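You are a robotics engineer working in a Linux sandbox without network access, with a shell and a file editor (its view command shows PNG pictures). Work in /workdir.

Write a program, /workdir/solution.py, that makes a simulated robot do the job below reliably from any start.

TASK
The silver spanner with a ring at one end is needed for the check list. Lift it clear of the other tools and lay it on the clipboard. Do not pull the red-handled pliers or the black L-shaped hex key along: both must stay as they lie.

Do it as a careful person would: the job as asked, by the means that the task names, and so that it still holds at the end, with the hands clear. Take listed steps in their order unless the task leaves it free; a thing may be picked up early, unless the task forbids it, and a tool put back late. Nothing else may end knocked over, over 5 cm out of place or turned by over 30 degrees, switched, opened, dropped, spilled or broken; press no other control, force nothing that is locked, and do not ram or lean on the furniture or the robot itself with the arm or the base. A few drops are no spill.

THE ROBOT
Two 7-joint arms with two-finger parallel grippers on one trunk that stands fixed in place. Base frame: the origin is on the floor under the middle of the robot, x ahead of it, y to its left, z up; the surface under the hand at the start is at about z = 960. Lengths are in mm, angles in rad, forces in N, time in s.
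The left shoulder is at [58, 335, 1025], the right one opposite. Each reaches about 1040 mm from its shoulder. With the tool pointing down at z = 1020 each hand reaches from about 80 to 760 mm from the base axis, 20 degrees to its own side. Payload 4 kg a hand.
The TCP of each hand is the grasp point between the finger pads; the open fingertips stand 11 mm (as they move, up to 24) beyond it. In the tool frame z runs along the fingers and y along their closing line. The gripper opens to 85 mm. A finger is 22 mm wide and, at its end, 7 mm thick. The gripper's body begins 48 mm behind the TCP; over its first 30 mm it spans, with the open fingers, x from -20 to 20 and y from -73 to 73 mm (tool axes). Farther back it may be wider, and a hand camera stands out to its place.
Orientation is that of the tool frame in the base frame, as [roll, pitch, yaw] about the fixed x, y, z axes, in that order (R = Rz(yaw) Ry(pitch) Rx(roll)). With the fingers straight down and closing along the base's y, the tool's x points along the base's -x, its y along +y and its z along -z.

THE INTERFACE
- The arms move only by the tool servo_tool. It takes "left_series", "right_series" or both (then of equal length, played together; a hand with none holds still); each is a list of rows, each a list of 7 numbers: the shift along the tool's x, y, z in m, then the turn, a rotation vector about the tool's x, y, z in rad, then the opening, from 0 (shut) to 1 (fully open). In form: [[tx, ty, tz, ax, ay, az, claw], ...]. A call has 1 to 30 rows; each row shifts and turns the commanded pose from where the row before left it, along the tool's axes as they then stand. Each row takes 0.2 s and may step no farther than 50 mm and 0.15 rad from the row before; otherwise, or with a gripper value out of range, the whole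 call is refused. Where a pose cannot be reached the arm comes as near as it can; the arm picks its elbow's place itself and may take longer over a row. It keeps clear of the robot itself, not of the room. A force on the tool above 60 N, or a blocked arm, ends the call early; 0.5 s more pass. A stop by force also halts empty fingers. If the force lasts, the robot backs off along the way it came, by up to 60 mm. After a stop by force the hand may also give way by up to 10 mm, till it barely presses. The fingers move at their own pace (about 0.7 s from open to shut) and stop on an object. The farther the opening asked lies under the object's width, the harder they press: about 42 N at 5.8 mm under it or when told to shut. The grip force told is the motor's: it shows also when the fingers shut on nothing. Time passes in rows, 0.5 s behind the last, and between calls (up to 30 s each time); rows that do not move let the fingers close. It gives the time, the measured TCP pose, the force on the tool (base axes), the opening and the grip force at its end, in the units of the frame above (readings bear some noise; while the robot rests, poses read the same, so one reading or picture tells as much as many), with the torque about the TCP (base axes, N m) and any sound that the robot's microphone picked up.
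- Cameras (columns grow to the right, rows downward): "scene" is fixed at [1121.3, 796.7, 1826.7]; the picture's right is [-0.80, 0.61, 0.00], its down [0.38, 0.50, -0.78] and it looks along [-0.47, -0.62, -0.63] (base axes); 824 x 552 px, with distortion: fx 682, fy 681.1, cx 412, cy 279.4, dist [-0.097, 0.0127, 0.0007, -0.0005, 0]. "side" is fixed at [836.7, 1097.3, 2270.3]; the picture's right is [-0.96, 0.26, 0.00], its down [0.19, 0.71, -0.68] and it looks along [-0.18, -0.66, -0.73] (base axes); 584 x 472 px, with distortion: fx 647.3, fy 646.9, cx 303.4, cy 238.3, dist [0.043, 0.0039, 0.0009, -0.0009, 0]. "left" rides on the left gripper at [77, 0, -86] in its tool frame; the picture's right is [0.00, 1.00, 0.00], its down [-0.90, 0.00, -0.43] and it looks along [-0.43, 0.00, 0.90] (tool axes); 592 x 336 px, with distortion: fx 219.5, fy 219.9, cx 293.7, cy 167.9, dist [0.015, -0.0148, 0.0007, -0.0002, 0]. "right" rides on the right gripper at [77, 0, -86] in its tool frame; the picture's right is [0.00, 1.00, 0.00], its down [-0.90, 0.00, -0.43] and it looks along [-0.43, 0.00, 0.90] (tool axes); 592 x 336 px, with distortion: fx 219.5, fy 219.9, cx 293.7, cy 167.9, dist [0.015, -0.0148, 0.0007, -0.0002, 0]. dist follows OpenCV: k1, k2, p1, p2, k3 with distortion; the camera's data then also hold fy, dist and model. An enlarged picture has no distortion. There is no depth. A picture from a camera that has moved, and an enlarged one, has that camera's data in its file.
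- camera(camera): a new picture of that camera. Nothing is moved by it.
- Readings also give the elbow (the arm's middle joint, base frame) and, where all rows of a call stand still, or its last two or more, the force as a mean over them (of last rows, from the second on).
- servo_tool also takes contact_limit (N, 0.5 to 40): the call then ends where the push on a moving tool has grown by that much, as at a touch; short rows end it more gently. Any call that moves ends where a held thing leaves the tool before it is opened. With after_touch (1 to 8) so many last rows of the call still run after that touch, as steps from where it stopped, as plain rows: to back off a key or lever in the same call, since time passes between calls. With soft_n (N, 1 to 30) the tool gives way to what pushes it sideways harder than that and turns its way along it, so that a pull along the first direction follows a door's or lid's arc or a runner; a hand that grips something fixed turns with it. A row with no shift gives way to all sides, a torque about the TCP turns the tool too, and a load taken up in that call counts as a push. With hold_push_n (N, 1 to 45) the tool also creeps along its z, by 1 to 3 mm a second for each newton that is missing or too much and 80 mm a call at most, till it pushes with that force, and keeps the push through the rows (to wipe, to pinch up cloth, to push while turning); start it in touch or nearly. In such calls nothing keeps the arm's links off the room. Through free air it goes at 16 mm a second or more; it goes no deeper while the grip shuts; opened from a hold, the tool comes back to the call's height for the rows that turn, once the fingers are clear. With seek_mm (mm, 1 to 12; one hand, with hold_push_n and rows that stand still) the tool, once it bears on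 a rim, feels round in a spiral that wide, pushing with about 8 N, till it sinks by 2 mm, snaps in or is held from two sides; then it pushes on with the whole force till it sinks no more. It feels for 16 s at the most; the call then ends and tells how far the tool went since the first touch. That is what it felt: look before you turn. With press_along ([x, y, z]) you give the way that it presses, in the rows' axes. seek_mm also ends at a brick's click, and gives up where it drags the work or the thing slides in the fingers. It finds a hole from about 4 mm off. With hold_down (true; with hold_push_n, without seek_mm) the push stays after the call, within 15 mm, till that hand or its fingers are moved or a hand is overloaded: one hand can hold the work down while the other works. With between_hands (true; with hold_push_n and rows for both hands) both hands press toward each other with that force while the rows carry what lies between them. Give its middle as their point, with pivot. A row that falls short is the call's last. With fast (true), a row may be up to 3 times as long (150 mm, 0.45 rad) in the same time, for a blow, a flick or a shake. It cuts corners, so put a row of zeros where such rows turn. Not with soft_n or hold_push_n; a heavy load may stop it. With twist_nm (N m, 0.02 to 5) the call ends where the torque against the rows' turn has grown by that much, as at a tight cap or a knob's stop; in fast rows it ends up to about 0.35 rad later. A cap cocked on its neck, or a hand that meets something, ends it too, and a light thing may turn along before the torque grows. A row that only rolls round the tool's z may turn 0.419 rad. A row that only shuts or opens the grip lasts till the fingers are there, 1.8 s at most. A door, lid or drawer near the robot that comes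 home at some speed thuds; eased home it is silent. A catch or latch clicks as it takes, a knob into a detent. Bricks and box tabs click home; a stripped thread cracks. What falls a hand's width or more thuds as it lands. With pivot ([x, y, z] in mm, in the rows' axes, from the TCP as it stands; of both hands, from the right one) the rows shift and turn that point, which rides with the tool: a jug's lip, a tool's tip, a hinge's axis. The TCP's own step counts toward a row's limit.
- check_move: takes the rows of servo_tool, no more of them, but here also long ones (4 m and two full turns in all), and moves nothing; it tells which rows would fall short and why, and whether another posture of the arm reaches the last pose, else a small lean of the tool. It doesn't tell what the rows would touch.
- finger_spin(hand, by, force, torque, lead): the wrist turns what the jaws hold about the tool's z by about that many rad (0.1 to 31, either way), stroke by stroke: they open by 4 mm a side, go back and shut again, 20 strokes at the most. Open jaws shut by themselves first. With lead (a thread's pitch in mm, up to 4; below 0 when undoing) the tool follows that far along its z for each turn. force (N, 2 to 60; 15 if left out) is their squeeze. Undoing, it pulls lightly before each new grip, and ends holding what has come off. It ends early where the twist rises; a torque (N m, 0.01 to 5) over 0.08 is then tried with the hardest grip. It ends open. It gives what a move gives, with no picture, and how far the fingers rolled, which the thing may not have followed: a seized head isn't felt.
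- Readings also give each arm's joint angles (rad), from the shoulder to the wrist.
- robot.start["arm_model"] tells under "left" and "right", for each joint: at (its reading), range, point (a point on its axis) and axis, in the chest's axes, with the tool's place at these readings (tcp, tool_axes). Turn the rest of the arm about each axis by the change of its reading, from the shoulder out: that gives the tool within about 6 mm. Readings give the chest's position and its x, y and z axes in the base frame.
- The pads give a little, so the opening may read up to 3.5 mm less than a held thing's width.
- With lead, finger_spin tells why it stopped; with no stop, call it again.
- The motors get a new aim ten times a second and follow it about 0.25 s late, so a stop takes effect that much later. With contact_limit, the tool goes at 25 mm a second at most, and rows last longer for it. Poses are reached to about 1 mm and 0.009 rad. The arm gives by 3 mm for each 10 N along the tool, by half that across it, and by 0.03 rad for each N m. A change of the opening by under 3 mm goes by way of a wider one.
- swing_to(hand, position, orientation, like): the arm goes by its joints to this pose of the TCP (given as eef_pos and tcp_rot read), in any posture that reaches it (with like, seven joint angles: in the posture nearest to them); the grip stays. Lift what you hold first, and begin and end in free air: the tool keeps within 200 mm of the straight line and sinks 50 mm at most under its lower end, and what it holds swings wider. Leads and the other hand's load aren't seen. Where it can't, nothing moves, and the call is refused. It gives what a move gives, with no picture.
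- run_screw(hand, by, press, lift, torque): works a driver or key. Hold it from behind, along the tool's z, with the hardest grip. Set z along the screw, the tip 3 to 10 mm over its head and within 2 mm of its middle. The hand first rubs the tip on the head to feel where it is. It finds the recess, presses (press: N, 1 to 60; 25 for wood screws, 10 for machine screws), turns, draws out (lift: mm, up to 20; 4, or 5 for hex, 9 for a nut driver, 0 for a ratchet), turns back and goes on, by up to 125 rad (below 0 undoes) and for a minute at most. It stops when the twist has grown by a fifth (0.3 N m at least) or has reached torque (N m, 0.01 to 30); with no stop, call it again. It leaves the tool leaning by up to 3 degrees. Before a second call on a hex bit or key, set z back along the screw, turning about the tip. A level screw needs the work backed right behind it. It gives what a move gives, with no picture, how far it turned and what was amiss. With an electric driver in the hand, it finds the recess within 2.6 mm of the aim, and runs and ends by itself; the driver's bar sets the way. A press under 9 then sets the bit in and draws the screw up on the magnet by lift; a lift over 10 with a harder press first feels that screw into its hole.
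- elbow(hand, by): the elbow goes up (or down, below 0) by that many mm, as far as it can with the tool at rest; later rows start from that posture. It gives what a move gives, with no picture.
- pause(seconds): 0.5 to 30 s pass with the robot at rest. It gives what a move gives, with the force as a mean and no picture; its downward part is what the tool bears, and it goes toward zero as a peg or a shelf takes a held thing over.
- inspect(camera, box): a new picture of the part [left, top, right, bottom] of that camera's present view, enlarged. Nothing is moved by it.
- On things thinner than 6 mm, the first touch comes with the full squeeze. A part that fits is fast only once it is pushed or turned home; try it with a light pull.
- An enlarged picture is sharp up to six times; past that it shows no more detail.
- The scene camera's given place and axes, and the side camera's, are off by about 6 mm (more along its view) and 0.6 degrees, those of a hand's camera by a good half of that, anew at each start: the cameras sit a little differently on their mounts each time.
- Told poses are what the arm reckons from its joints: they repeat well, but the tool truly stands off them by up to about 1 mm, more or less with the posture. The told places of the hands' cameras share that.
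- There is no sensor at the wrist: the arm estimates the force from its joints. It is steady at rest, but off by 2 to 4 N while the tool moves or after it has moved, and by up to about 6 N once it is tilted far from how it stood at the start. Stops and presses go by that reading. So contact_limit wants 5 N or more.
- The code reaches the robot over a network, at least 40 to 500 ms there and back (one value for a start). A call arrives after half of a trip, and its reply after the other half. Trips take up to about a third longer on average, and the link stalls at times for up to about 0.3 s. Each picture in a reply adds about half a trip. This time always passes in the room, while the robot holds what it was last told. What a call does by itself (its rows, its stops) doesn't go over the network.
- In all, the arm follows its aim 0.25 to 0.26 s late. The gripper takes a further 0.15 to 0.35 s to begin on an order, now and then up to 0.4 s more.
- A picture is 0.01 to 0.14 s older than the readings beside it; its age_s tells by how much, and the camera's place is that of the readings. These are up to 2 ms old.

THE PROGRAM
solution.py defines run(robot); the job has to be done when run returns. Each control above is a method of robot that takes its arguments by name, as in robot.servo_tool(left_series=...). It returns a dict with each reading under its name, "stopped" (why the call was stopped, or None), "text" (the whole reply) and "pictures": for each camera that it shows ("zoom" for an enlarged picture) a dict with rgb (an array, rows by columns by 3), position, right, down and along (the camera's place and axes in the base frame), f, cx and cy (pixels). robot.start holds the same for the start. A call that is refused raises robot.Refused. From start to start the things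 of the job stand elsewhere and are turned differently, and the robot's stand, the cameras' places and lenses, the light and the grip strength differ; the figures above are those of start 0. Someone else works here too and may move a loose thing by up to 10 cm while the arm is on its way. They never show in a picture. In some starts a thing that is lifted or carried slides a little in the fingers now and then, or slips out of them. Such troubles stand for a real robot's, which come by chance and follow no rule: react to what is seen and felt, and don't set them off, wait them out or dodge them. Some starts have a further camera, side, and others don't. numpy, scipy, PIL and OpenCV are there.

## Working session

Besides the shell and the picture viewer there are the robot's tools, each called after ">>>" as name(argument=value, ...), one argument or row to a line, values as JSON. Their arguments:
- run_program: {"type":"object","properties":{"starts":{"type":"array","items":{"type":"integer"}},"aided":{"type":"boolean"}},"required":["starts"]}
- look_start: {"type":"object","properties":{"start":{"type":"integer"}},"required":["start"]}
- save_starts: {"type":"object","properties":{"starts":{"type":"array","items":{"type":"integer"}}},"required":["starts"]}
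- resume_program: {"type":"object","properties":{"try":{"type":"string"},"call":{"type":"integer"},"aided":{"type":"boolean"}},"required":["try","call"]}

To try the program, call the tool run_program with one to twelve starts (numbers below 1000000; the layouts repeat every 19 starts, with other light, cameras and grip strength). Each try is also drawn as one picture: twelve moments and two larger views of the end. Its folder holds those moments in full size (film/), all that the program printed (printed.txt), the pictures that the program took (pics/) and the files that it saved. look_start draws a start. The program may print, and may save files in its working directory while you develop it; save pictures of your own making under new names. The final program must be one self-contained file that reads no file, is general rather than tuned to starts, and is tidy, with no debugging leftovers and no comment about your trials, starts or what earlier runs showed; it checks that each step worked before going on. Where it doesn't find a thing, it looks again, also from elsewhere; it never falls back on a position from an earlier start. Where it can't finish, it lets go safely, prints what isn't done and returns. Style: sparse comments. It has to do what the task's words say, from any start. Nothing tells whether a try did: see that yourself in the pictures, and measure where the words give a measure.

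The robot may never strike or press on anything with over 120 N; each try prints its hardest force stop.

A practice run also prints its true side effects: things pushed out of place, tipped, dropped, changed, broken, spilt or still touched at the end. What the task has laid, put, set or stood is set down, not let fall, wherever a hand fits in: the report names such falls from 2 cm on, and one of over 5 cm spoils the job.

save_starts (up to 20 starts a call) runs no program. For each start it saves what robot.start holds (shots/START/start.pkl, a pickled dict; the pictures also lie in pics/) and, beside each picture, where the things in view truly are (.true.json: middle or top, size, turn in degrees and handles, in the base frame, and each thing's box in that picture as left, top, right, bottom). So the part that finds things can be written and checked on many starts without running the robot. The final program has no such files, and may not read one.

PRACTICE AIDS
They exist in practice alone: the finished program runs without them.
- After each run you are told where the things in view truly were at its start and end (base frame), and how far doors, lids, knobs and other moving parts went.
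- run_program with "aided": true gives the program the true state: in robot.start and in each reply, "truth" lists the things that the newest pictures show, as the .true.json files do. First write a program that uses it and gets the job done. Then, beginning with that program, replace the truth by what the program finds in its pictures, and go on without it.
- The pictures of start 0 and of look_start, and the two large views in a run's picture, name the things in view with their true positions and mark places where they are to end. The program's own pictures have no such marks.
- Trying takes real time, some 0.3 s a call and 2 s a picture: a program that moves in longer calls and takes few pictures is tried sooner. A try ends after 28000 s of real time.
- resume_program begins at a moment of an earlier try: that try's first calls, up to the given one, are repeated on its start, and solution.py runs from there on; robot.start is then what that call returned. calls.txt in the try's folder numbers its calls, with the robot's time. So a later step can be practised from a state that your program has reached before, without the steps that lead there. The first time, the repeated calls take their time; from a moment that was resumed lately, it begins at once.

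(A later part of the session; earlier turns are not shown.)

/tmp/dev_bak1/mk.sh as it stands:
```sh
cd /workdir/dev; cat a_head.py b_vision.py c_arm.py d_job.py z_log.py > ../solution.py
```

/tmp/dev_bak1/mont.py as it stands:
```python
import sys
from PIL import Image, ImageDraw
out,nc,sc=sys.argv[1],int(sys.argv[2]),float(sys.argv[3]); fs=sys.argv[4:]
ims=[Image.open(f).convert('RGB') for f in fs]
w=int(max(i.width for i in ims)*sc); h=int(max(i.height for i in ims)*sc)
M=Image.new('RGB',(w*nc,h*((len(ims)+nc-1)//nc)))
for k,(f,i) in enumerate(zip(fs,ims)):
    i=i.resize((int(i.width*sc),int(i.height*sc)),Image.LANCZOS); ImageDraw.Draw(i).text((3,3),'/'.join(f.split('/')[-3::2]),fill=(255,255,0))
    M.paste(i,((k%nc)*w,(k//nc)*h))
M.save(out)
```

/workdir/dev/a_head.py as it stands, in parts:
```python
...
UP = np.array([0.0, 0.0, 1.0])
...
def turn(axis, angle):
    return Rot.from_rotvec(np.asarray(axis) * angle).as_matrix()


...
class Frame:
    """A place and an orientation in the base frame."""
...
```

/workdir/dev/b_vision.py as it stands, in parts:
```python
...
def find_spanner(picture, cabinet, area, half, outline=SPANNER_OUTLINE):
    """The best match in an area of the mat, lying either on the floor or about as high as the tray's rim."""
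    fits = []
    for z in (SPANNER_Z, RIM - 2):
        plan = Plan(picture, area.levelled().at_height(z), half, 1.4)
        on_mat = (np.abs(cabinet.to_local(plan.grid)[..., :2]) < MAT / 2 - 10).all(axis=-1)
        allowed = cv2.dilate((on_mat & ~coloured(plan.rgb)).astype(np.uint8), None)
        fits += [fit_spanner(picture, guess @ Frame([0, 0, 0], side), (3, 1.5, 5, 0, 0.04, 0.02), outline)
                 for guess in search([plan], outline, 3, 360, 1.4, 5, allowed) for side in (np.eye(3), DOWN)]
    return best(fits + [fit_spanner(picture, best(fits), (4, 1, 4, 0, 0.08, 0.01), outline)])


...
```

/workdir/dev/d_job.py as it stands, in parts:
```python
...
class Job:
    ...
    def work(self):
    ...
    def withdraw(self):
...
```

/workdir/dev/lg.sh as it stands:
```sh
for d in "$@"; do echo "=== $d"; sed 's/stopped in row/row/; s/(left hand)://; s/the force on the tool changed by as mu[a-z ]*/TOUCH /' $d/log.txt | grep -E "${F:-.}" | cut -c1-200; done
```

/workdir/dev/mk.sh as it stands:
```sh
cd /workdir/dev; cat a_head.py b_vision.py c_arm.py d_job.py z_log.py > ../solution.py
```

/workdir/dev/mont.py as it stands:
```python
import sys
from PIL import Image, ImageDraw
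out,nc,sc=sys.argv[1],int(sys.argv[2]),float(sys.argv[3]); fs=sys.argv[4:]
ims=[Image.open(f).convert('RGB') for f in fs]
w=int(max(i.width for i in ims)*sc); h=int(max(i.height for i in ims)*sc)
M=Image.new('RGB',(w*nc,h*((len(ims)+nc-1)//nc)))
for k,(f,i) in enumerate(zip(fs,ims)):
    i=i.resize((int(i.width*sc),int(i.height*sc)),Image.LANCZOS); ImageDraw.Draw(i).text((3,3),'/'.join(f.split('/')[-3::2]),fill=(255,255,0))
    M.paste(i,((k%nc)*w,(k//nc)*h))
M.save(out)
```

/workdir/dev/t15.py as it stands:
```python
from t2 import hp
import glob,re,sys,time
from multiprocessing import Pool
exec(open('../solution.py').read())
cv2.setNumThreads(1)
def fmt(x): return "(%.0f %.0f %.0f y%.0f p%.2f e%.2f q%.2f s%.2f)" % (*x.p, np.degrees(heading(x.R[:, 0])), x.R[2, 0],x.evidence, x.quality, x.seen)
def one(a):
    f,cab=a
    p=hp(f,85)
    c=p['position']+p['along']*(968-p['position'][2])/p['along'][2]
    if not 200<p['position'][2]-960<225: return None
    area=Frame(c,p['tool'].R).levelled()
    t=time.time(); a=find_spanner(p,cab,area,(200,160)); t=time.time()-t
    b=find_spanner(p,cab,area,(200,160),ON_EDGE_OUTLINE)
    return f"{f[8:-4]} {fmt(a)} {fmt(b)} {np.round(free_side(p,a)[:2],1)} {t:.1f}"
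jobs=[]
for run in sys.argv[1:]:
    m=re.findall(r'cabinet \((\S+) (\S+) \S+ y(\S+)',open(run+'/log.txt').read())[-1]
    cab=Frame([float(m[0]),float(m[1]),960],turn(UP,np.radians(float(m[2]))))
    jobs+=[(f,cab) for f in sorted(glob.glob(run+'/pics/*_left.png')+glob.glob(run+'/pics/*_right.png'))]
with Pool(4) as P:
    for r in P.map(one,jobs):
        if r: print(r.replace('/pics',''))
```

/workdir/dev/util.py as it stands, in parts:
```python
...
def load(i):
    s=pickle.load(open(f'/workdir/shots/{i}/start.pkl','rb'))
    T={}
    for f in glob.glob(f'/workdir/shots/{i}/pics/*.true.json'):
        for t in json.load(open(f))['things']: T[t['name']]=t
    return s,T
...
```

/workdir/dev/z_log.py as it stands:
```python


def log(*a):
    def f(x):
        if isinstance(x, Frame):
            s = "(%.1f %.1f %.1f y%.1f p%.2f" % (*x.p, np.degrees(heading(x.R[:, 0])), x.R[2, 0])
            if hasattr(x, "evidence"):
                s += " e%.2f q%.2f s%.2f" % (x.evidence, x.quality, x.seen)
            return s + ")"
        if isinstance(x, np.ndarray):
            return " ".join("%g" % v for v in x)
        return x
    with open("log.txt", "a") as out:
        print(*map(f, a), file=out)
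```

```bash
cd /workdir/dev && sed -i 's|< MAT / 2 - 10).all(axis=-1)|< MAT / 2 - 35).all(axis=-1)|' b_vision.py && sh mk.sh && python3 t15.py ../runs/015_start4 ../runs/015_start3 | awk '{print $1,$2,$3,$4,$8}' | sed 's/015_start//; s/_right//; s/_left//' | head -36 | paste - - - 
cat > y_edge.py <<'E'


def run(robot):
    import pickle
    first = pickle.load(open("/workdir/shots/21/start.pkl", "rb"))
    now = dict(first); now.update({k: v for k, v in robot.start.items() if k != "pictures"})
    class R:
        start = now
        def __getattr__(self, k): return getattr(robot, k)
    job = Job(R())
    job.arm, job.idle = job.arms
    job.cabinet = job.arm.cabinet = Frame([600.5, 104.9, 960], turn(UP, np.radians(45.3)))
    job.home = np.array([400, 220, 1150, 0, 0, 0.6])
    job.arm.camera_error = np.array([3.5, -0.4, -0.3])
    job.source = job.arm.pose
    job.spanner = Frame([537, 53, 1020], turn(UP, np.radians(-135.6)))
    job.sheet = Frame([730.4, 238.2, 963.5], turn(UP, np.radians(-146.8)))
    job.locate_cabinet = job.park_idle_arm = job.calibrate_camera = lambda: None
    sheet, real = job.sheet, job.locate_sheet
    def once():
        job.locate_sheet = real
        return sheet
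    job.locate_sheet = once
    job.work()
    job.withdraw()
E
cat a_head.py b_vision.py c_arm.py d_job.py y_edge.py z_log.py > ../solution.py
```

```text
4/025 (764 -291 966 q0.66	4/029 (764 -291 968 q0.77	4/034 (765 -291 972 q0.78
4/058 (745 -271 979 q0.55	4/062 (753 -264 964 q0.73	4/072 (744 -270 977 q0.54
4/076 (736 -348 964 q0.15	4/084 (744 -270 975 q0.53	4/087 (736 -348 964 q0.07
4/095 (745 -270 981 q0.64	4/098 (744 -270 981 q0.79	4/103 (745 -271 981 q0.75
4/125 (719 -245 982 q0.54	4/129 (783 -267 989 q0.02	4/138 (720 -246 981 q0.59
4/141 (788 -271 983 q-0.05	4/148 (720 -246 980 q0.58	4/152 (705 -320 966 q0.02
4/159 (720 -246 982 q0.59	4/162 (727 -340 965 q0.07	4/169 (740 145 966 q0.47
4/188 (727 -252 980 q0.81	4/208 (682 -204 983 q0.78	4/211 (682 -204 983 q0.78
4/215 (683 -204 982 q0.72	4/219 (681 -204 983 q0.81	4/246 (641 25 967 q0.56
3/025 (412 87 969 q0.71	3/028 (412 87 969 q0.78	3/058 (447 122 977 q0.59
3/062 (455 61 993 q0.26	3/072 (447 121 981 q0.61	3/076 (456 60 990 q0.24
3/080 (290 59 962 q-0.07	3/087 (446 121 982 q0.60	3/090 (454 60 993 q0.26
```

>>> resume_program(
  try="015_start21",
  call=66,
)

```text
start 21: the program ran to its end; ended at 257 s after 101 calls; force stops 0; side effects: none; picture: runs/016_start21/film.png
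truly, at the start (base frame, mm): spanner middle [487.0, 8.0, 968.0], turned -135.0 degrees; clipboard middle [734.0, 235.0, 969.0], turned 33.0 degrees; pliers middle [513.0, -19.0, 972.0], turned -135.0 degrees; hex key middle [455.0, 40.0, 966.0], turned -135.0 degrees; blue carry tray middle [488.0, 8.0, 972.0], turned -135.0 degrees; green parts bin middle [575.0, -94.0, 1413.0], turned -135.0 degrees; top tool cabinet drawer middle [531.0, 176.0, 872.0], slid to 0.0 (shut 0.0, open 375.0); blue barrel cap middle [696.0, 63.0, 1369.0], turned 135.0 degrees; second tool cabinet drawer middle [531.0, 176.0, 779.0], slid to 0.0 (shut 0.0, open 375.0); blue barrel cap middle [734.0, 25.0, 1369.0], turned 135.0 degrees
truly, at the end (base frame, mm): spanner middle [724.0, 218.0, 968.0], turned -138.0 degrees; clipboard middle [734.0, 235.0, 969.0], turned 33.0 degrees; pliers middle [513.0, -19.0, 972.0], turned -135.0 degrees; hex key middle [455.0, 40.0, 966.0], turned -135.0 degrees; blue carry tray middle [487.0, 8.0, 972.0], turned -135.0 degrees; top tool cabinet drawer middle [531.0, 176.0, 872.0], slid to 0.0 (shut 0.0, open 375.0); blue barrel cap middle [696.0, 63.0, 1369.0], turned 135.0 degrees; second tool cabinet drawer middle [531.0, 176.0, 779.0], slid to 0.0 (shut 0.0, open 375.0); green parts bin middle [575.0, -94.0, 1413.0], turned -135.0 degrees; black parts bin middle [730.0, 62.0, 1413.0], turned -135.0 degrees; blue barrel cap middle [734.0, 25.0, 1369.0], turned 135.0 degrees
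truly, parts that move: top tool cabinet drawer slides from 0 (shut) to 375 (open) mm: 0 at the start, 0 to 0 on the way, 0 at the end; second tool cabinet drawer slides from 0 (shut) to 375 (open) mm: 0 at the start, 0 to 0 on the way, 0 at the end; third tool cabinet drawer slides from 0 (shut) to 375 (open) mm: 0 at the start, 0 to 0 on the way, 0 at the end; fourth tool cabinet drawer slides from 0 (shut) to 375 (open) mm: 0 at the start, 0 to 0 on the way, 0 at the end
Trying again: the spanner stood on its edge.
Trying again: stopped in row 6 (left hand): the held thing left the tool; the commanded pose is now the measured one.
Trying again: stopped in row 10 (left hand): the held thing left the tool; the commanded pose is now the measured one.
```

```bash
cd /workdir/runs && sh ../dev/lg.sh 016_start21 | cut -c1-150; cd 016_start21; L=$(ls pics/*_left.png); echo $L | wc -w; python3 ../../dev/mont.py /tmp/m.png 3 0.9 $(echo "$L" | sed -n '1,3p;7,9p;13,15p')
```

```text
=== 016_start21
look (545.9 -27.7 981.4 y-137.1 p0.04 e-0.06 q0.14 s0.92)
edge (540.4 50.0 965.3 y-135.2 p0.01 e0.59 q0.79 s1.00)
plan -1 0 0.7 place 0
look (535.3 64.2 980.6 y-138.0 p-0.10 e0.67 q0.87 s1.00)
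stereo (536.4 64.4 981.2 y-139.9 p-0.09 e0.66 q0.86 s1.00) (533.5 62.8 982.7 y-137.6 p-0.18)
clutter 1.8 1.3 5.3 12.4 12.8 5.6 2.2 2.5 2.9 3.7 4.1 4.9
plan -1 -0.03 0.61 place -49.0
refit (533.2 62.3 982.6 y-137.9 p-0.18 e0.46 q0.92 s0.65)
refit (533.0 62.3 982.6 y-138.0 p-0.18 e0.42 q0.93 s0.58)
touch False 0.71 -0.7 -6.1 -0 -0.01 0.01
width 13.2 (531.6 64.4 981.6 y-140.7 p-0.18 e0.22 q0.86 s0.33)
stop row 6  the held thing left the tool; the commanded p 6 True -0.5 -2 1.2
look (537.3 65.1 980.5 y-139.2 p-0.11 e0.67 q0.87 s1.00)
look (536.3 64.2 980.8 y-139.2 p-0.14 e0.68 q0.88 s1.00)
stereo (537.8 64.1 980.2 y-140.8 p-0.11 e0.64 q0.84 s1.00) (535.2 63.5 982.9 y-138.9 p-0.19)
clutter 1.8 1.2 3.9 11.6 13.2 6.5 2.5 2.8 3.5 4 4 4.6
plan -1 -0.02 0.61 place -47.0
refit (535.1 63.2 982.8 y-139.1 p-0.19 e0.48 q0.92 s0.66)
refit (534.9 63.1 982.8 y-139.3 p-0.19 e0.42 q0.93 s0.58)
touch False -0.63 -0.71 -5.28 0 0.01 0
width 12.7 (533.6 65.8 981.6 y-141.4 p-0.19 e0.24 q0.91 s0.34)
held 12.7 (535.5 62.7 1022.0 y-138.4 p-0.19) (535.1 62.5 1022.0 y-138.4 p-0.19 e0.22 q0.94 s0.30) (535.3 62.6 1021.6 y-138.3 p-0.21 e0.22 q0.94 s0.30)
lay 776.83 260.59 968.02 0.45 -0.03 0.42
stop row 10  the held thing left the tool; the commanded  22 False -0.6 -0.1 0
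look (573.4 96.6 984.0 y-137.2 p0.05 e0.60 q0.90 s0.85)
look (576.2 99.4 983.8 y-138.6 p0.21 e0.67 q0.87 s1.00)
stereo (574.2 96.3 979.4 y-136.0 p0.08 e0.62 q0.88 s0.91) (575.7 98.6 980.6 y-138.4 p0.18)
clutter 2.1 1.3 0.9 0.6 0.5 0.4 0.3 1.9 8.6 9.8 4.6 3.1
plan -1 0 0.61 place 2.0
refit (576.2 98.8 980.6 y-138.5 p0.18 e0.60 q0.89 s0.86)
refit (576.3 99.2 980.5 y-138.6 p0.18 e0.53 q0.95 s0.71)
touch False -0.76 1.04 -5.8 -0.01 0.01 0.01
width 13.2 (577.0 101.3 978.7 y-138.4 p0.19 e0.35 q0.94 s0.47)
held 13.2 (575.4 100.3 1020.9 y-139.1 p0.18) (577.1 101.4 1018.6 y-139.3 p0.19 e0.31 q0.86 s0.47) (584.6 107.0 1015.3 y-139.6 p0.32 e0.33 q0.86 s0.51)
lay 734.32 241.64 971.35 0.72 0 0.79
held 13.2 (730.1 238.4 1015.4 y-138.4 p0.00) (731.4 238.5 1014.6 y-138.2 p0.00 e0.29 q0.82 s0.46) (733.7 240.6 1013.8 y-138.2 p0.04 e0.29 q0.81 s0.47)
sheet (725.6 220.7 963.5 y-146.9 p0.00 e0.48 q0.71 s0.93)
lay 729.52 224.18 971.35 0.72 0 0.79
held 13.2 (725.7 220.6 1016.0 y-138.4 p0.00) (727.3 221.0 1014.3 y-138.3 p0.01 e0.30 q0.85 s0.46) (729.3 222.8 1012.5 y-138.2 p0.03 e0.30 q0.84 s0.47)
sheet (725.9 220.9 963.5 y-146.7 p0.00 e0.50 q0.73 s0.93)
stop row 20  TOUCH 40 False -0.7 -1.2 3.4
down True 0.44 0.43 0.98 -0 0 0.01 13.2
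look (724.8 219.6 968.4 y-137.8 p-0.05 e0.46 q0.66 s1.00)
check (737.3 232.4 963.5 y-146.9 p0.00 e0.42 q0.74 s0.78)
23
```

View /tmp/m.png

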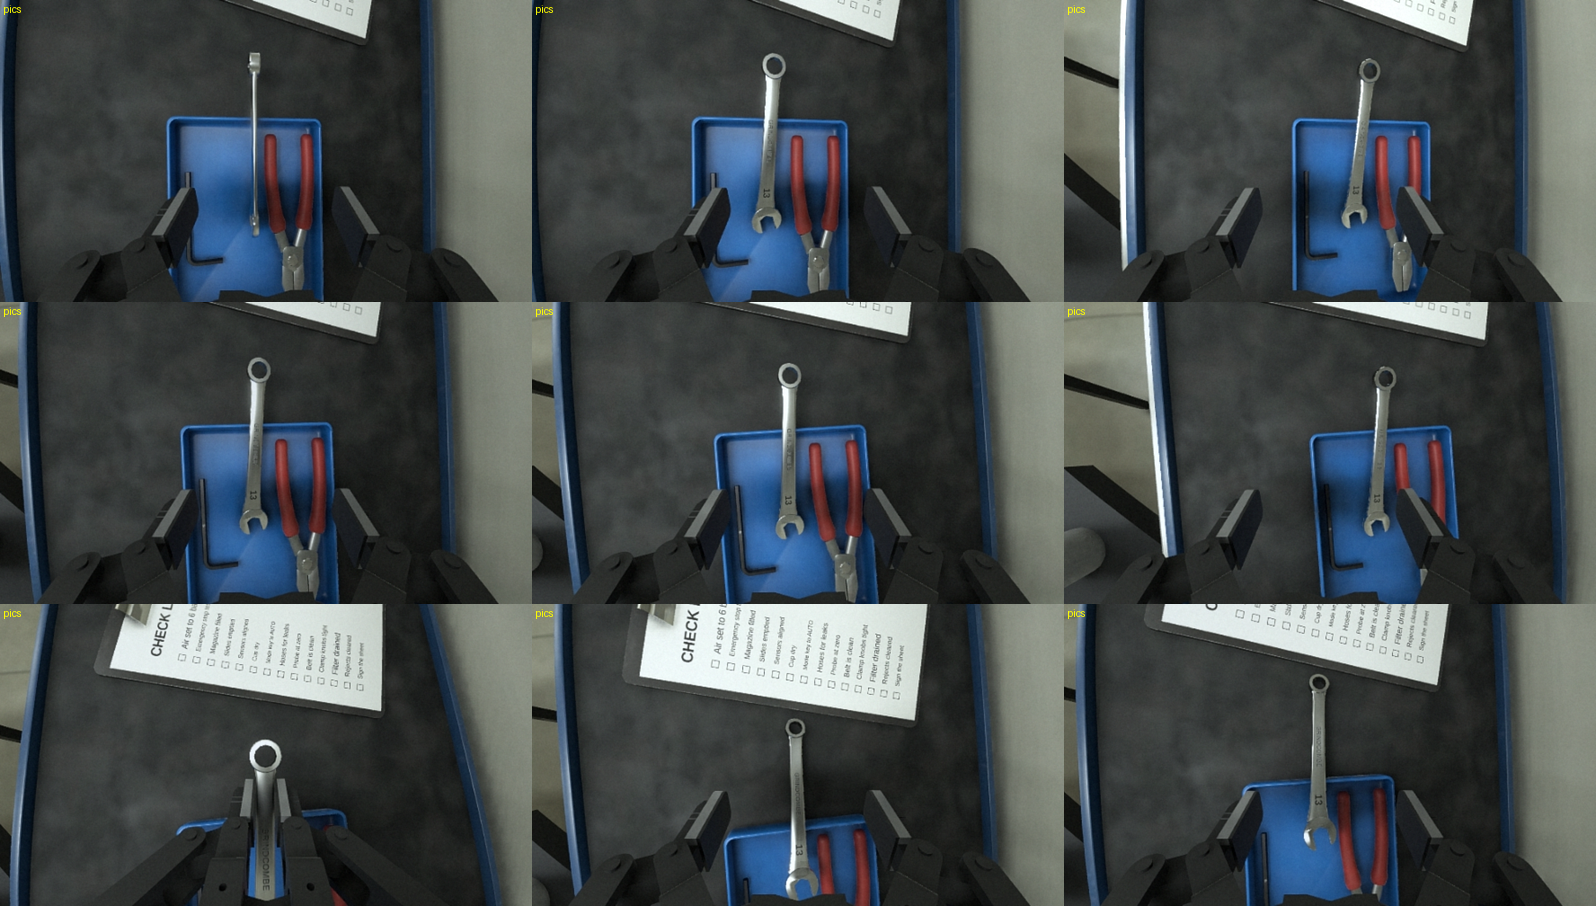

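```bash
cd /workdir && sh dev/mk.sh && wc -l solution.py dev/*.py && cat dev/a_head.py dev/b_vision.py
```

```text
   929 solution.py
    82 dev/a_head.py
   304 dev/b_vision.py
   162 dev/c_arm.py
   367 dev/d_job.py
    13 dev/dv.py
    19 dev/exp1.py
    18 dev/fing.py
    32 dev/kin.py
    12 dev/lay.py
    10 dev/mont.py
    36 dev/t10.py
     4 dev/t11.py
    15 dev/t12.py
    19 dev/t13.py
    21 dev/t14.py
    23 dev/t15.py
    26 dev/t2.py
     7 dev/t3.py
    11 dev/t4.py
    28 dev/t5.py
    11 dev/t6.py
    15 dev/t7.py
    17 dev/t8.py
    15 dev/t9.py
    26 dev/tp.py
    23 dev/tv.py
    28 dev/util.py
    20 dev/y_drop.py
    25 dev/y_edge.py
    14 dev/z_log.py
  2332 total
"""Lifts the ring spanner out of the tool tray and lays it on the clipboard."""
from itertools import chain, product

import cv2
import numpy as np
from scipy import fft
from scipy.spatial.transform import Rotation as Rot

UP = np.array([0.0, 0.0, 1.0])
DOWN = np.diag([1.0, -1, -1])

# Furniture and things, in mm. The cabinet's frame has x along its top and y toward its front.
TABLE = 960.0
MAT = np.array([660.0, 440.0])
SHELF_EDGE, SHELF_HEIGHT, WALL = -7.0, 375.0, -250.0
SHEET = np.array([210.0, 297.0])
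FLOOR = TABLE + 3.5  # top of the tray's floor, and of the sheet
RIM = TABLE + 25
SPANNER_Z = FLOOR + 5
SPANNER_HALF = 87.0
SHANK = np.array([[-67, 7.5], [-57, 6.2], [-37, 6.0], [3, 6.5], [33, 7.0], [48, 7.4], [60, 9.4]])

# Hand, in mm. The nearly shut fingers end TIP beyond the TCP.
TIP, HALF_FINGER, FULL_OPEN = 24.0, 11.0, 85.0
FINGER_EDGE = np.array([[-11, 0, -1], [11, 0, -1], [11, 6.6, -1], [11, 6.6, -9.7], [11, 10.8, -9.7],
                        [11, 12.4, -14], [11, 12.4, -24]])
CAMERA = np.array([77.0, 0.0, -86.0 - TIP])
CAMERA_TILT = 0.44
SIGHT = [HALF_FINGER, 0, 0] - CAMERA
ARM_RADIUS, ARM_MARGIN = 58.0, 13.0
LIFT = 40.0
TOUCH = 6.0  # N


class GiveUp(Exception):
    """The job can't be finished."""


class Retry(Exception):
    """This attempt has failed; a new one may work."""


def unit(v):
    return v / np.linalg.norm(v, axis=-1, keepdims=True)


def turn(axis, angle):
    return Rot.from_rotvec(np.asarray(axis) * angle).as_matrix()


def heading(v):
    return np.arctan2(v[..., 1], v[..., 0])


def wrap(angle):
    return (angle + np.pi) % (2 * np.pi) - np.pi


class Frame:
    """A place and an orientation in the base frame."""

    def __init__(self, p, R=np.eye(3)):
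        self.p, self.R = np.array(p, float), R

    def to_base(self, points):
        return self.p + np.asarray(points) @ self.R.T

    def to_local(self, points):
        return (np.asarray(points) - self.p) @ self.R

    def __matmul__(self, other):
        return Frame(self.to_base(other.p), self.R @ other.R)

    def inverse(self):
        return Frame(-self.p @ self.R, self.R.T)

    def at_height(self, z):
        return Frame([self.p[0], self.p[1], z], self.R)

    def levelled(self):
        return Frame(self.p, turn(UP, heading(self.R[:, 0])))

# ---------------------------------------------------------------- vision

class Outline:
    """Edge points of a flat shape. If signed, every feature is higher left of each stroke."""

    def __init__(self, strokes, step, feature, signed=True):
        points, tangents, weights = [], [], []
        for stroke, weight in strokes:
            stroke = np.asarray(stroke, float)
            for a, b in zip(stroke, stroke[1:]):
                length = np.linalg.norm(b - a)
                n = max(1, round(length / step))
                points += [a + (b - a) * (i + 0.5) / n for i in range(n)]
                tangents += [(b - a) / length] * n
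                weights += [weight * length / n] * n
        self.points = np.pad(np.array(points), ((0, 0), (0, 1)))
        self.tangents = np.pad(np.array(tangents), ((0, 0), (0, 1)))
        self.weights = np.array(weights) / np.sum(weights)
        self.feature, self.spin = feature, 1 if signed else 2


def blueness(rgb):
    return np.clip((rgb[..., 2] - rgb[..., 0]) / (rgb[..., 2] + rgb[..., 0] + 25), 0, 0.4)[..., None] * 2.5


def whiteness(rgb):
    return np.clip((rgb.min(axis=-1, keepdims=True) - 55) / 70, 0, 1)


def brightness(rgb):
    return np.log(rgb.max(axis=-1, keepdims=True) + 20)


def paleness(rgb):
    return np.log(rgb.min(axis=-1, keepdims=True) + 20)


def rim(rgb):
    return np.concatenate([blueness(rgb), 2 * np.log(rgb[..., 2:] + 20)], axis=-1)


def colour(rgb):
    return np.log(rgb + 30)


def coloured(rgb):
    return np.ptp(rgb, axis=-1) > 0.2 * (rgb.max(axis=-1) + rgb.min(axis=-1) + 25)


def rectangle(size):
    return np.array([[-1, -1], [1, -1], [1, 1], [-1, 1], [-1, -1]]) * size / 2


def arc(centre, radius, start, end):
    a = np.radians(np.linspace(start, end, 2 + int(abs(end - start) / 20)))
    return np.array(centre) + radius * np.c_[np.cos(a), np.sin(a)]


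def spanner_outline():
    ring, head = (-76.6, 0), (73.7, 1.7)
    slot = [(84, 11), (70.5, 7.5), (68, -0.3), (74, -5.3), (87, -1.8)]
    ends = [arc(ring, 10.4, 45, 315), arc(ring, 7.2, 0, 360), arc(head, 14.4, 45, 150), arc(head, 14.4, 225, 340), slot]
    return Outline([(SHANK, 0.6), (SHANK * [1, -1], 0.6)] + [(s, 1) for s in ends], 3, colour, signed=False)


SPANNER_OUTLINE = spanner_outline()
ON_EDGE_OUTLINE = Outline([(rectangle(np.array([2 * SPANNER_HALF, 5])), 1)], 3, paleness)
MAT_OUTLINE = Outline([(rectangle(MAT)[::-1], 1)], 12, rim)
SHEET_OUTLINE = Outline([(rectangle(SHEET), 1)], 6, whiteness)


def project(picture, points):
    """Pixel columns and rows of base-frame points, and whether the picture shows them."""
    d = points - picture["position"]
    depth = d @ picture["along"]
    x, y = (d @ picture[k] / np.maximum(depth, 1) for k in ("right", "down"))
    k1, k2, p1, p2, k3 = picture.get("dist", np.zeros(5))
    r2 = x * x + y * y
    gain = 1 + k1 * r2 + k2 * r2 ** 2 + k3 * r2 ** 3
    col = picture["cx"] + picture["f"] * (x * gain + 2 * p1 * x * y + p2 * (r2 + 2 * x * x))
    row = picture["cy"] + picture.get("fy", picture["f"]) * (y * gain + p1 * (r2 + 2 * y * y) + 2 * p2 * x * y)
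    h, w = picture["rgb"].shape[:2]
    return col, row, (depth > 1) & (r2 < 3.2) & (col > 0) & (col < w - 1) & (row > 0) & (row < h - 1)


def behind_gripper(picture, points):
    tool, width = picture["tool"], picture["width"]
    eye = tool.to_local(picture["position"])
    ray = tool.to_local(points) - eye
    scale = (eye[0] - 11) / np.maximum(-ray[..., 0], 1e-6)
    y, z = np.abs(eye[1] + ray[..., 1] * scale), eye[2] + ray[..., 2] * scale
    back = 19 - 13 * (width / FULL_OPEN) ** 3 - z
    fingers = (y > width * (0.48 - np.minimum(back, 30) * 0.0055) - 1) & (y < width / 2 + 14 + np.maximum(back - 22, 0) * 1.6)
    return (back > 0) & fingers | (z < -44) & (y < 75)


def sample(image, xy):
    xy = xy.astype(np.float32)
    return cv2.remap(image, xy[..., 0], xy[..., 1], cv2.INTER_LINEAR)


class Plan:
    """A picture redrawn on a plane, in which outlines are looked for."""

    def __init__(self, picture, frame, half, res, mask_gripper=True):
        self.frame, self.half, self.res = frame, np.array(half, float), res
        self.eye = frame.to_local(picture["position"])
        x, y = np.meshgrid(*(np.arange(-h, h, res) for h in half))
        self.grid = frame.to_base(np.stack([x, y, 0 * x], axis=-1))
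        col, row, seen = project(picture, self.grid)
        if mask_gripper and "tool" in picture:
            seen &= ~behind_gripper(picture, self.grid)
        self.seen = cv2.erode(seen.astype(np.float32), np.ones((5, 5), np.uint8))
        shrink = res * picture["f"] / np.linalg.norm(self.eye)
        rgb = cv2.GaussianBlur(picture["rgb"].astype(np.float32), (0, 0), max(0.4, 0.4 * shrink))
        self.rgb = sample(rgb, np.clip(np.stack([col, row], axis=-1), -9, 9999))

    def edges(self, outline, blur):
        """Edge directions as vectors of length up to 1 (angles doubled if the outline isn't signed)."""
        feature = outline.feature(self.rgb)
        dy, dx = np.gradient(cv2.GaussianBlur(feature, (0, 0), 0.7).reshape(feature.shape), axis=(0, 1))
        g = (dx + 1j * dy) * self.seen[..., None]
        if outline.spin == 2:
            field, power = (g * g).sum(axis=-1), (np.abs(g) ** 2).sum(axis=-1)
        else:
            rise = (g * np.conj(g[..., :1])).real
            field = g[..., 0] * np.maximum(rise.min(axis=-1), 0) / (rise[..., 0] + 1e-9)
            power = np.abs(field)
        maps = cv2.GaussianBlur(np.dstack([field.real, field.imag, power]).astype(np.float32), (0, 0), blur / self.res)
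        if outline.spin == 2:
            return maps[..., :2] / (maps[..., 2:] + 0.003)
        return maps[..., :2] / (maps[..., 2:] + 0.04 * self.res / blur)

    def pixels(self, points):
        """Where the camera's rays through these local points meet the plane."""
        ray = points - self.eye
        return (self.eye[:2] - ray[..., :2] * self.eye[2] / ray[..., 2:] + self.half) / self.res

    def match(self, outline, field, p, R):
        """For each local pose: the share of the outline that lies on edges, and the share in view."""
        points = p[:, None] + outline.points @ R.transpose(0, 2, 1)
        xy = self.pixels(points)
        t = self.pixels(points + outline.tangents @ R.transpose(0, 2, 1)) - xy
        angle = outline.spin * np.arctan2(t[..., 0], -t[..., 1])
        found = sample(field, xy)
        agreement = found[..., 0] * np.cos(angle) + found[..., 1] * np.sin(angle)
        seen = sample(self.seen, xy)
        return (agreement * seen) @ outline.weights, seen @ outline.weights

    def fit(self, outline, guess, spread, blur):
        """Refines a pose; spread gives its freedom along and about its own axes."""
        field, local = self.edges(outline, blur), self.frame.inverse() @ guess
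        spread, noise = np.array(spread, float), np.random.default_rng(0)
        mean, width = np.zeros(6), np.ones(6)
        for _ in range(9):
            tried = np.vstack([mean, mean + width * noise.standard_normal((249, 6))]) * (spread > 0)
            p = local.to_base(tried[:, :3] * spread[:3])
            R = local.R @ Rot.from_rotvec(tried[:, 3:] * spread[3:]).as_matrix()
            on_edge, seen = self.match(outline, field, p, R)
            order = np.argsort(0.002 * (tried ** 2).sum(axis=1) - on_edge + 0.2 * seen)
            mean, width = tried[order[:8]].mean(axis=0), 0.3 * width + 0.8 * tried[order[:20]].std(axis=0)
        k = order[0]
        found = self.frame @ Frame(p[k], R[k])
        found.evidence, found.seen = on_edge[k] - 0.2 * seen[k], seen[k]
        found.quality = on_edge[k] / max(seen[k], 0.15)
        return found


def search(plans, outline, step, span, blur, count, allowed=True):
    """The likeliest level poses of an outline in plans of one plane, best first."""
    plan = plans[0]
    field = sum(p.edges(outline, blur) * p.seen[..., None] for p in plans) @ np.array([1, 1j], np.complex64)
    h, w = field.shape
    margin = int(np.abs(outline.points).max() / plan.res)
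    shape = (fft.next_fast_len(h + margin), fft.next_fast_len(w + margin))
    spectrum = fft.fft2(field, shape)
    normals = np.arctan2(outline.tangents[:, 0], -outline.tangents[:, 1])
    peaks = []
    for angle in np.radians(np.arange(0, span, step)):
        xy = np.round(outline.points @ turn(UP, angle).T / plan.res).astype(int)
        kernel = np.zeros(shape, np.complex64)
        np.add.at(kernel, (xy[:, 1] % shape[0], xy[:, 0] % shape[1]),
                  outline.weights * np.exp(1j * outline.spin * (normals + angle)))
        score = fft.ifft2(spectrum * np.conj(fft.fft2(kernel))).real[:h, :w] * allowed
        for _ in range(2):
            row, col = np.unravel_index(score.argmax(), score.shape)
            peaks.append((score[row, col], angle, np.array([col, row]) * plan.res - plan.half))
            score[max(row - 8, 0):row + 9, max(col - 8, 0):col + 9] = -1
    poses = []
    for _, angle, xy in sorted(peaks, key=lambda peak: -peak[0]):
        pose = plan.frame @ Frame([*xy, 0], turn(UP, angle))
        if all(np.linalg.norm(pose.p - q.p) > 6 * blur or pose.R[:, 0] @ q.R[:, 0] < 0.97 for q in poses):
            poses.append(pose)
        if len(poses) == count:
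            break
    return poses


def best(poses):
    return max(poses, key=lambda pose: pose.evidence)


def find_cabinet(pictures):
    area = Frame([500, 0, TABLE + 5])
    plans = [Plan(p, area, (850, 1000), 5) for p in pictures]
    # The tray's edges look like the cabinet's rim, so having the tray inside counts too.
    blue = np.max([(plan.rgb[..., 2] - plan.rgb[..., 0] > 45) * plan.seen
                   for plan, p in zip(plans, pictures) if "tool" in p], axis=0)
    fits = []
    for guess in search(plans, MAT_OUTLINE, 2, 180, 12, 6):
        views = [plan.fit(MAT_OUTLINE, guess, (15, 15, 0, 0, 0, 0.02), 5) for plan in plans]
        inside = (np.abs(guess.to_local(plans[0].grid)[..., :2]) < MAT / 2).all(axis=-1)
        fits.append((sum(v.evidence for v in views) + 4 * blue[inside].mean(), views))
    views = max(fits, key=lambda fit: fit[0])[1]
    if best(views).evidence < 0.06:
        return None
    weights = np.array([max(v.evidence, 0) * (3 if "tool" in p else 1) for v, p in zip(views, pictures)])
    along = unit(weights @ np.array([v.R[:, 0] for v in views]))
    centre = weights @ np.array([v.p for v in views]) / weights.sum()
    if np.cross(UP, along) @ centre > 0:
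        along = -along
    return Frame(centre, np.column_stack([along, np.cross(UP, along), UP])).at_height(TABLE)


def find_sheet(pictures, cabinet):
    plans = [Plan(p, cabinet.at_height(FLOOR), MAT / 2 + 30, 3) for p in pictures]
    fits = [[plan.fit(SHEET_OUTLINE, guess, (8, 8, 0, 0, 0, 0.04), 3) for plan in plans]
            for guess in search(plans, SHEET_OUTLINE, 4, 180, 7, 5)]
    found = best(max(fits, key=lambda views: sum(v.evidence for v in views)))
    return found if found.evidence > 0.2 and found.quality > 0.5 else None


def fit_spanner(picture, guess, spread, outline=SPANNER_OUTLINE):
    level = guess.levelled()
    plan = Plan(picture, level, (130, 50), 0.7)
    found = plan.fit(outline, guess, spread, 0.8)
    shank = plan.pixels(level.to_local(found.to_base(np.outer(np.arange(-64, 65, 2), [1, 0, 0]))))[None]
    rgb, seen = sample(plan.rgb, shank)[0], sample(plan.seen, shank)[0]
    share = (coloured(rgb) @ seen) / max(seen.sum(), 1)
    found.quality -= 0.6 * share
    found.evidence -= 0.6 * share * found.seen
    return found


def find_spanner(picture, cabinet, area, half, outline=SPANNER_OUTLINE):
    """The best match in an area of the mat, lying either on the floor or about as high as the tray's rim."""
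    fits = []
    for z in (SPANNER_Z, RIM - 2):
        plan = Plan(picture, area.levelled().at_height(z), half, 1.4)
        on_mat = (np.abs(cabinet.to_local(plan.grid)[..., :2]) < MAT / 2 - 35).all(axis=-1)
        allowed = cv2.dilate((on_mat & ~coloured(plan.rgb)).astype(np.uint8), None)
        fits += [fit_spanner(picture, guess @ Frame([0, 0, 0], side), (3, 1.5, 5, 0, 0.04, 0.02), outline)
                 for guess in search([plan], outline, 3, 360, 1.4, 5, allowed) for side in (np.eye(3), DOWN)]
    return best(fits + [fit_spanner(picture, best(fits), (4, 1, 4, 0, 0.08, 0.01), outline)])


def triangulate(pictures, spanners):
    """The spanner's pose from where its two ends show in several pictures."""
    ends = []
    for x in (-75, 75):
        rays = [unit(spanner.to_base([x, 0, 0]) - p["position"]) for p, spanner in zip(pictures, spanners)]
        flatten = [np.eye(3) - np.outer(ray, ray) for ray in rays]
        ends.append(np.linalg.solve(sum(flatten), sum(m @ p["position"] for m, p in zip(flatten, pictures))))
    along = unit(ends[1] - ends[0])
    across = unit(np.cross(UP, along)) * np.sign(spanners[0].R[2, 2])
    return Frame(np.mean(ends, axis=0), np.column_stack([along, across, np.cross(along, across)]))


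def grip_places(picture, spanner):
    """Places along the shank, those with the fewest edges beside them first."""
    plan = Plan(picture, spanner.levelled(), (80, 32), 1)
    x, y = np.arange(-80, 80), np.abs(np.arange(-32, 32))[:, None]
    dy, dx = np.abs(np.gradient(cv2.GaussianBlur(colour(plan.rgb), (0, 0), 0.8), axis=(0, 1))).max(axis=-1)
    # Tools alongside matter less where the shank is propped up above them.
    low = np.clip((FLOOR + 24 - spanner.p[2] - x * spanner.R[2, 0]) / 12, 0.4, 1)
    clutter = np.maximum(np.clip(dx / 0.08 - 0.4, 0, 1), low * np.clip(dy / 0.08 - 0.4, 0, 1))
    beside = (y > np.interp(x, *SHANK.T) + 4) * np.clip((29 - y) / 11, 0, 1)
    finger = np.clip((16 - np.abs(np.arange(-16, 17))) / 8, 0, 1)
    cost = np.convolve((clutter * beside).sum(axis=0), finger / finger.sum(), "same") + (x / 45) ** 2
    log("clutter", np.round(cost[20:131:10], 1))
    return [float(x[i]) for i in np.argsort(cost) if -57 <= x[i] <= 42]


def free_side(picture, spanner):
    """The level direction across the spanner that leads away from the pliers' red handles."""
    plan = Plan(picture, spanner.levelled(), (130, 70), 2)
    red = plan.rgb[..., 0] > 1.6 * plan.rgb[..., 1:].max(axis=-1) + 10
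    return plan.frame.R[:, 1] * np.copysign(1, -plan.frame.to_local(plan.grid[red])[:, 1].sum())


def camera_error(picture):
    """How far the hand camera sits beside its line of sight to the fingertips; None if they don't stand out."""
    distance, across = np.linalg.norm(SIGHT), np.array([0.0, 1, 0])
    axes = np.column_stack([across, np.cross(-unit(SIGHT), across), -unit(SIGHT)])
    rays = (FINGER_EDGE + across * picture["width"] / 2 - CAMERA) @ axes
    stroke = -distance * rays[:, :2] / rays[:, 2:]
    outline = Outline([(stroke, 1), (stroke[::-1] * [-1, 1], 1)], 0.7, brightness)
    face = picture["tool"] @ Frame([HALF_FINGER, 0, TIP], axes)
    plan = Plan(picture, face, (38, 28), 0.25, mask_gripper=False)
    found = best([plan.fit(outline, guess, (1, 1, 0, 0, 0, 0), 0.6) for guess in search([plan], outline, 1, 1, 0.8, 2)])
    error = -axes @ face.to_local(found.p)
    log("fingers", np.round(error, 1), round(found.quality, 2))
    return error if found.quality > 0.5 and np.linalg.norm(error) < 12 else None
```

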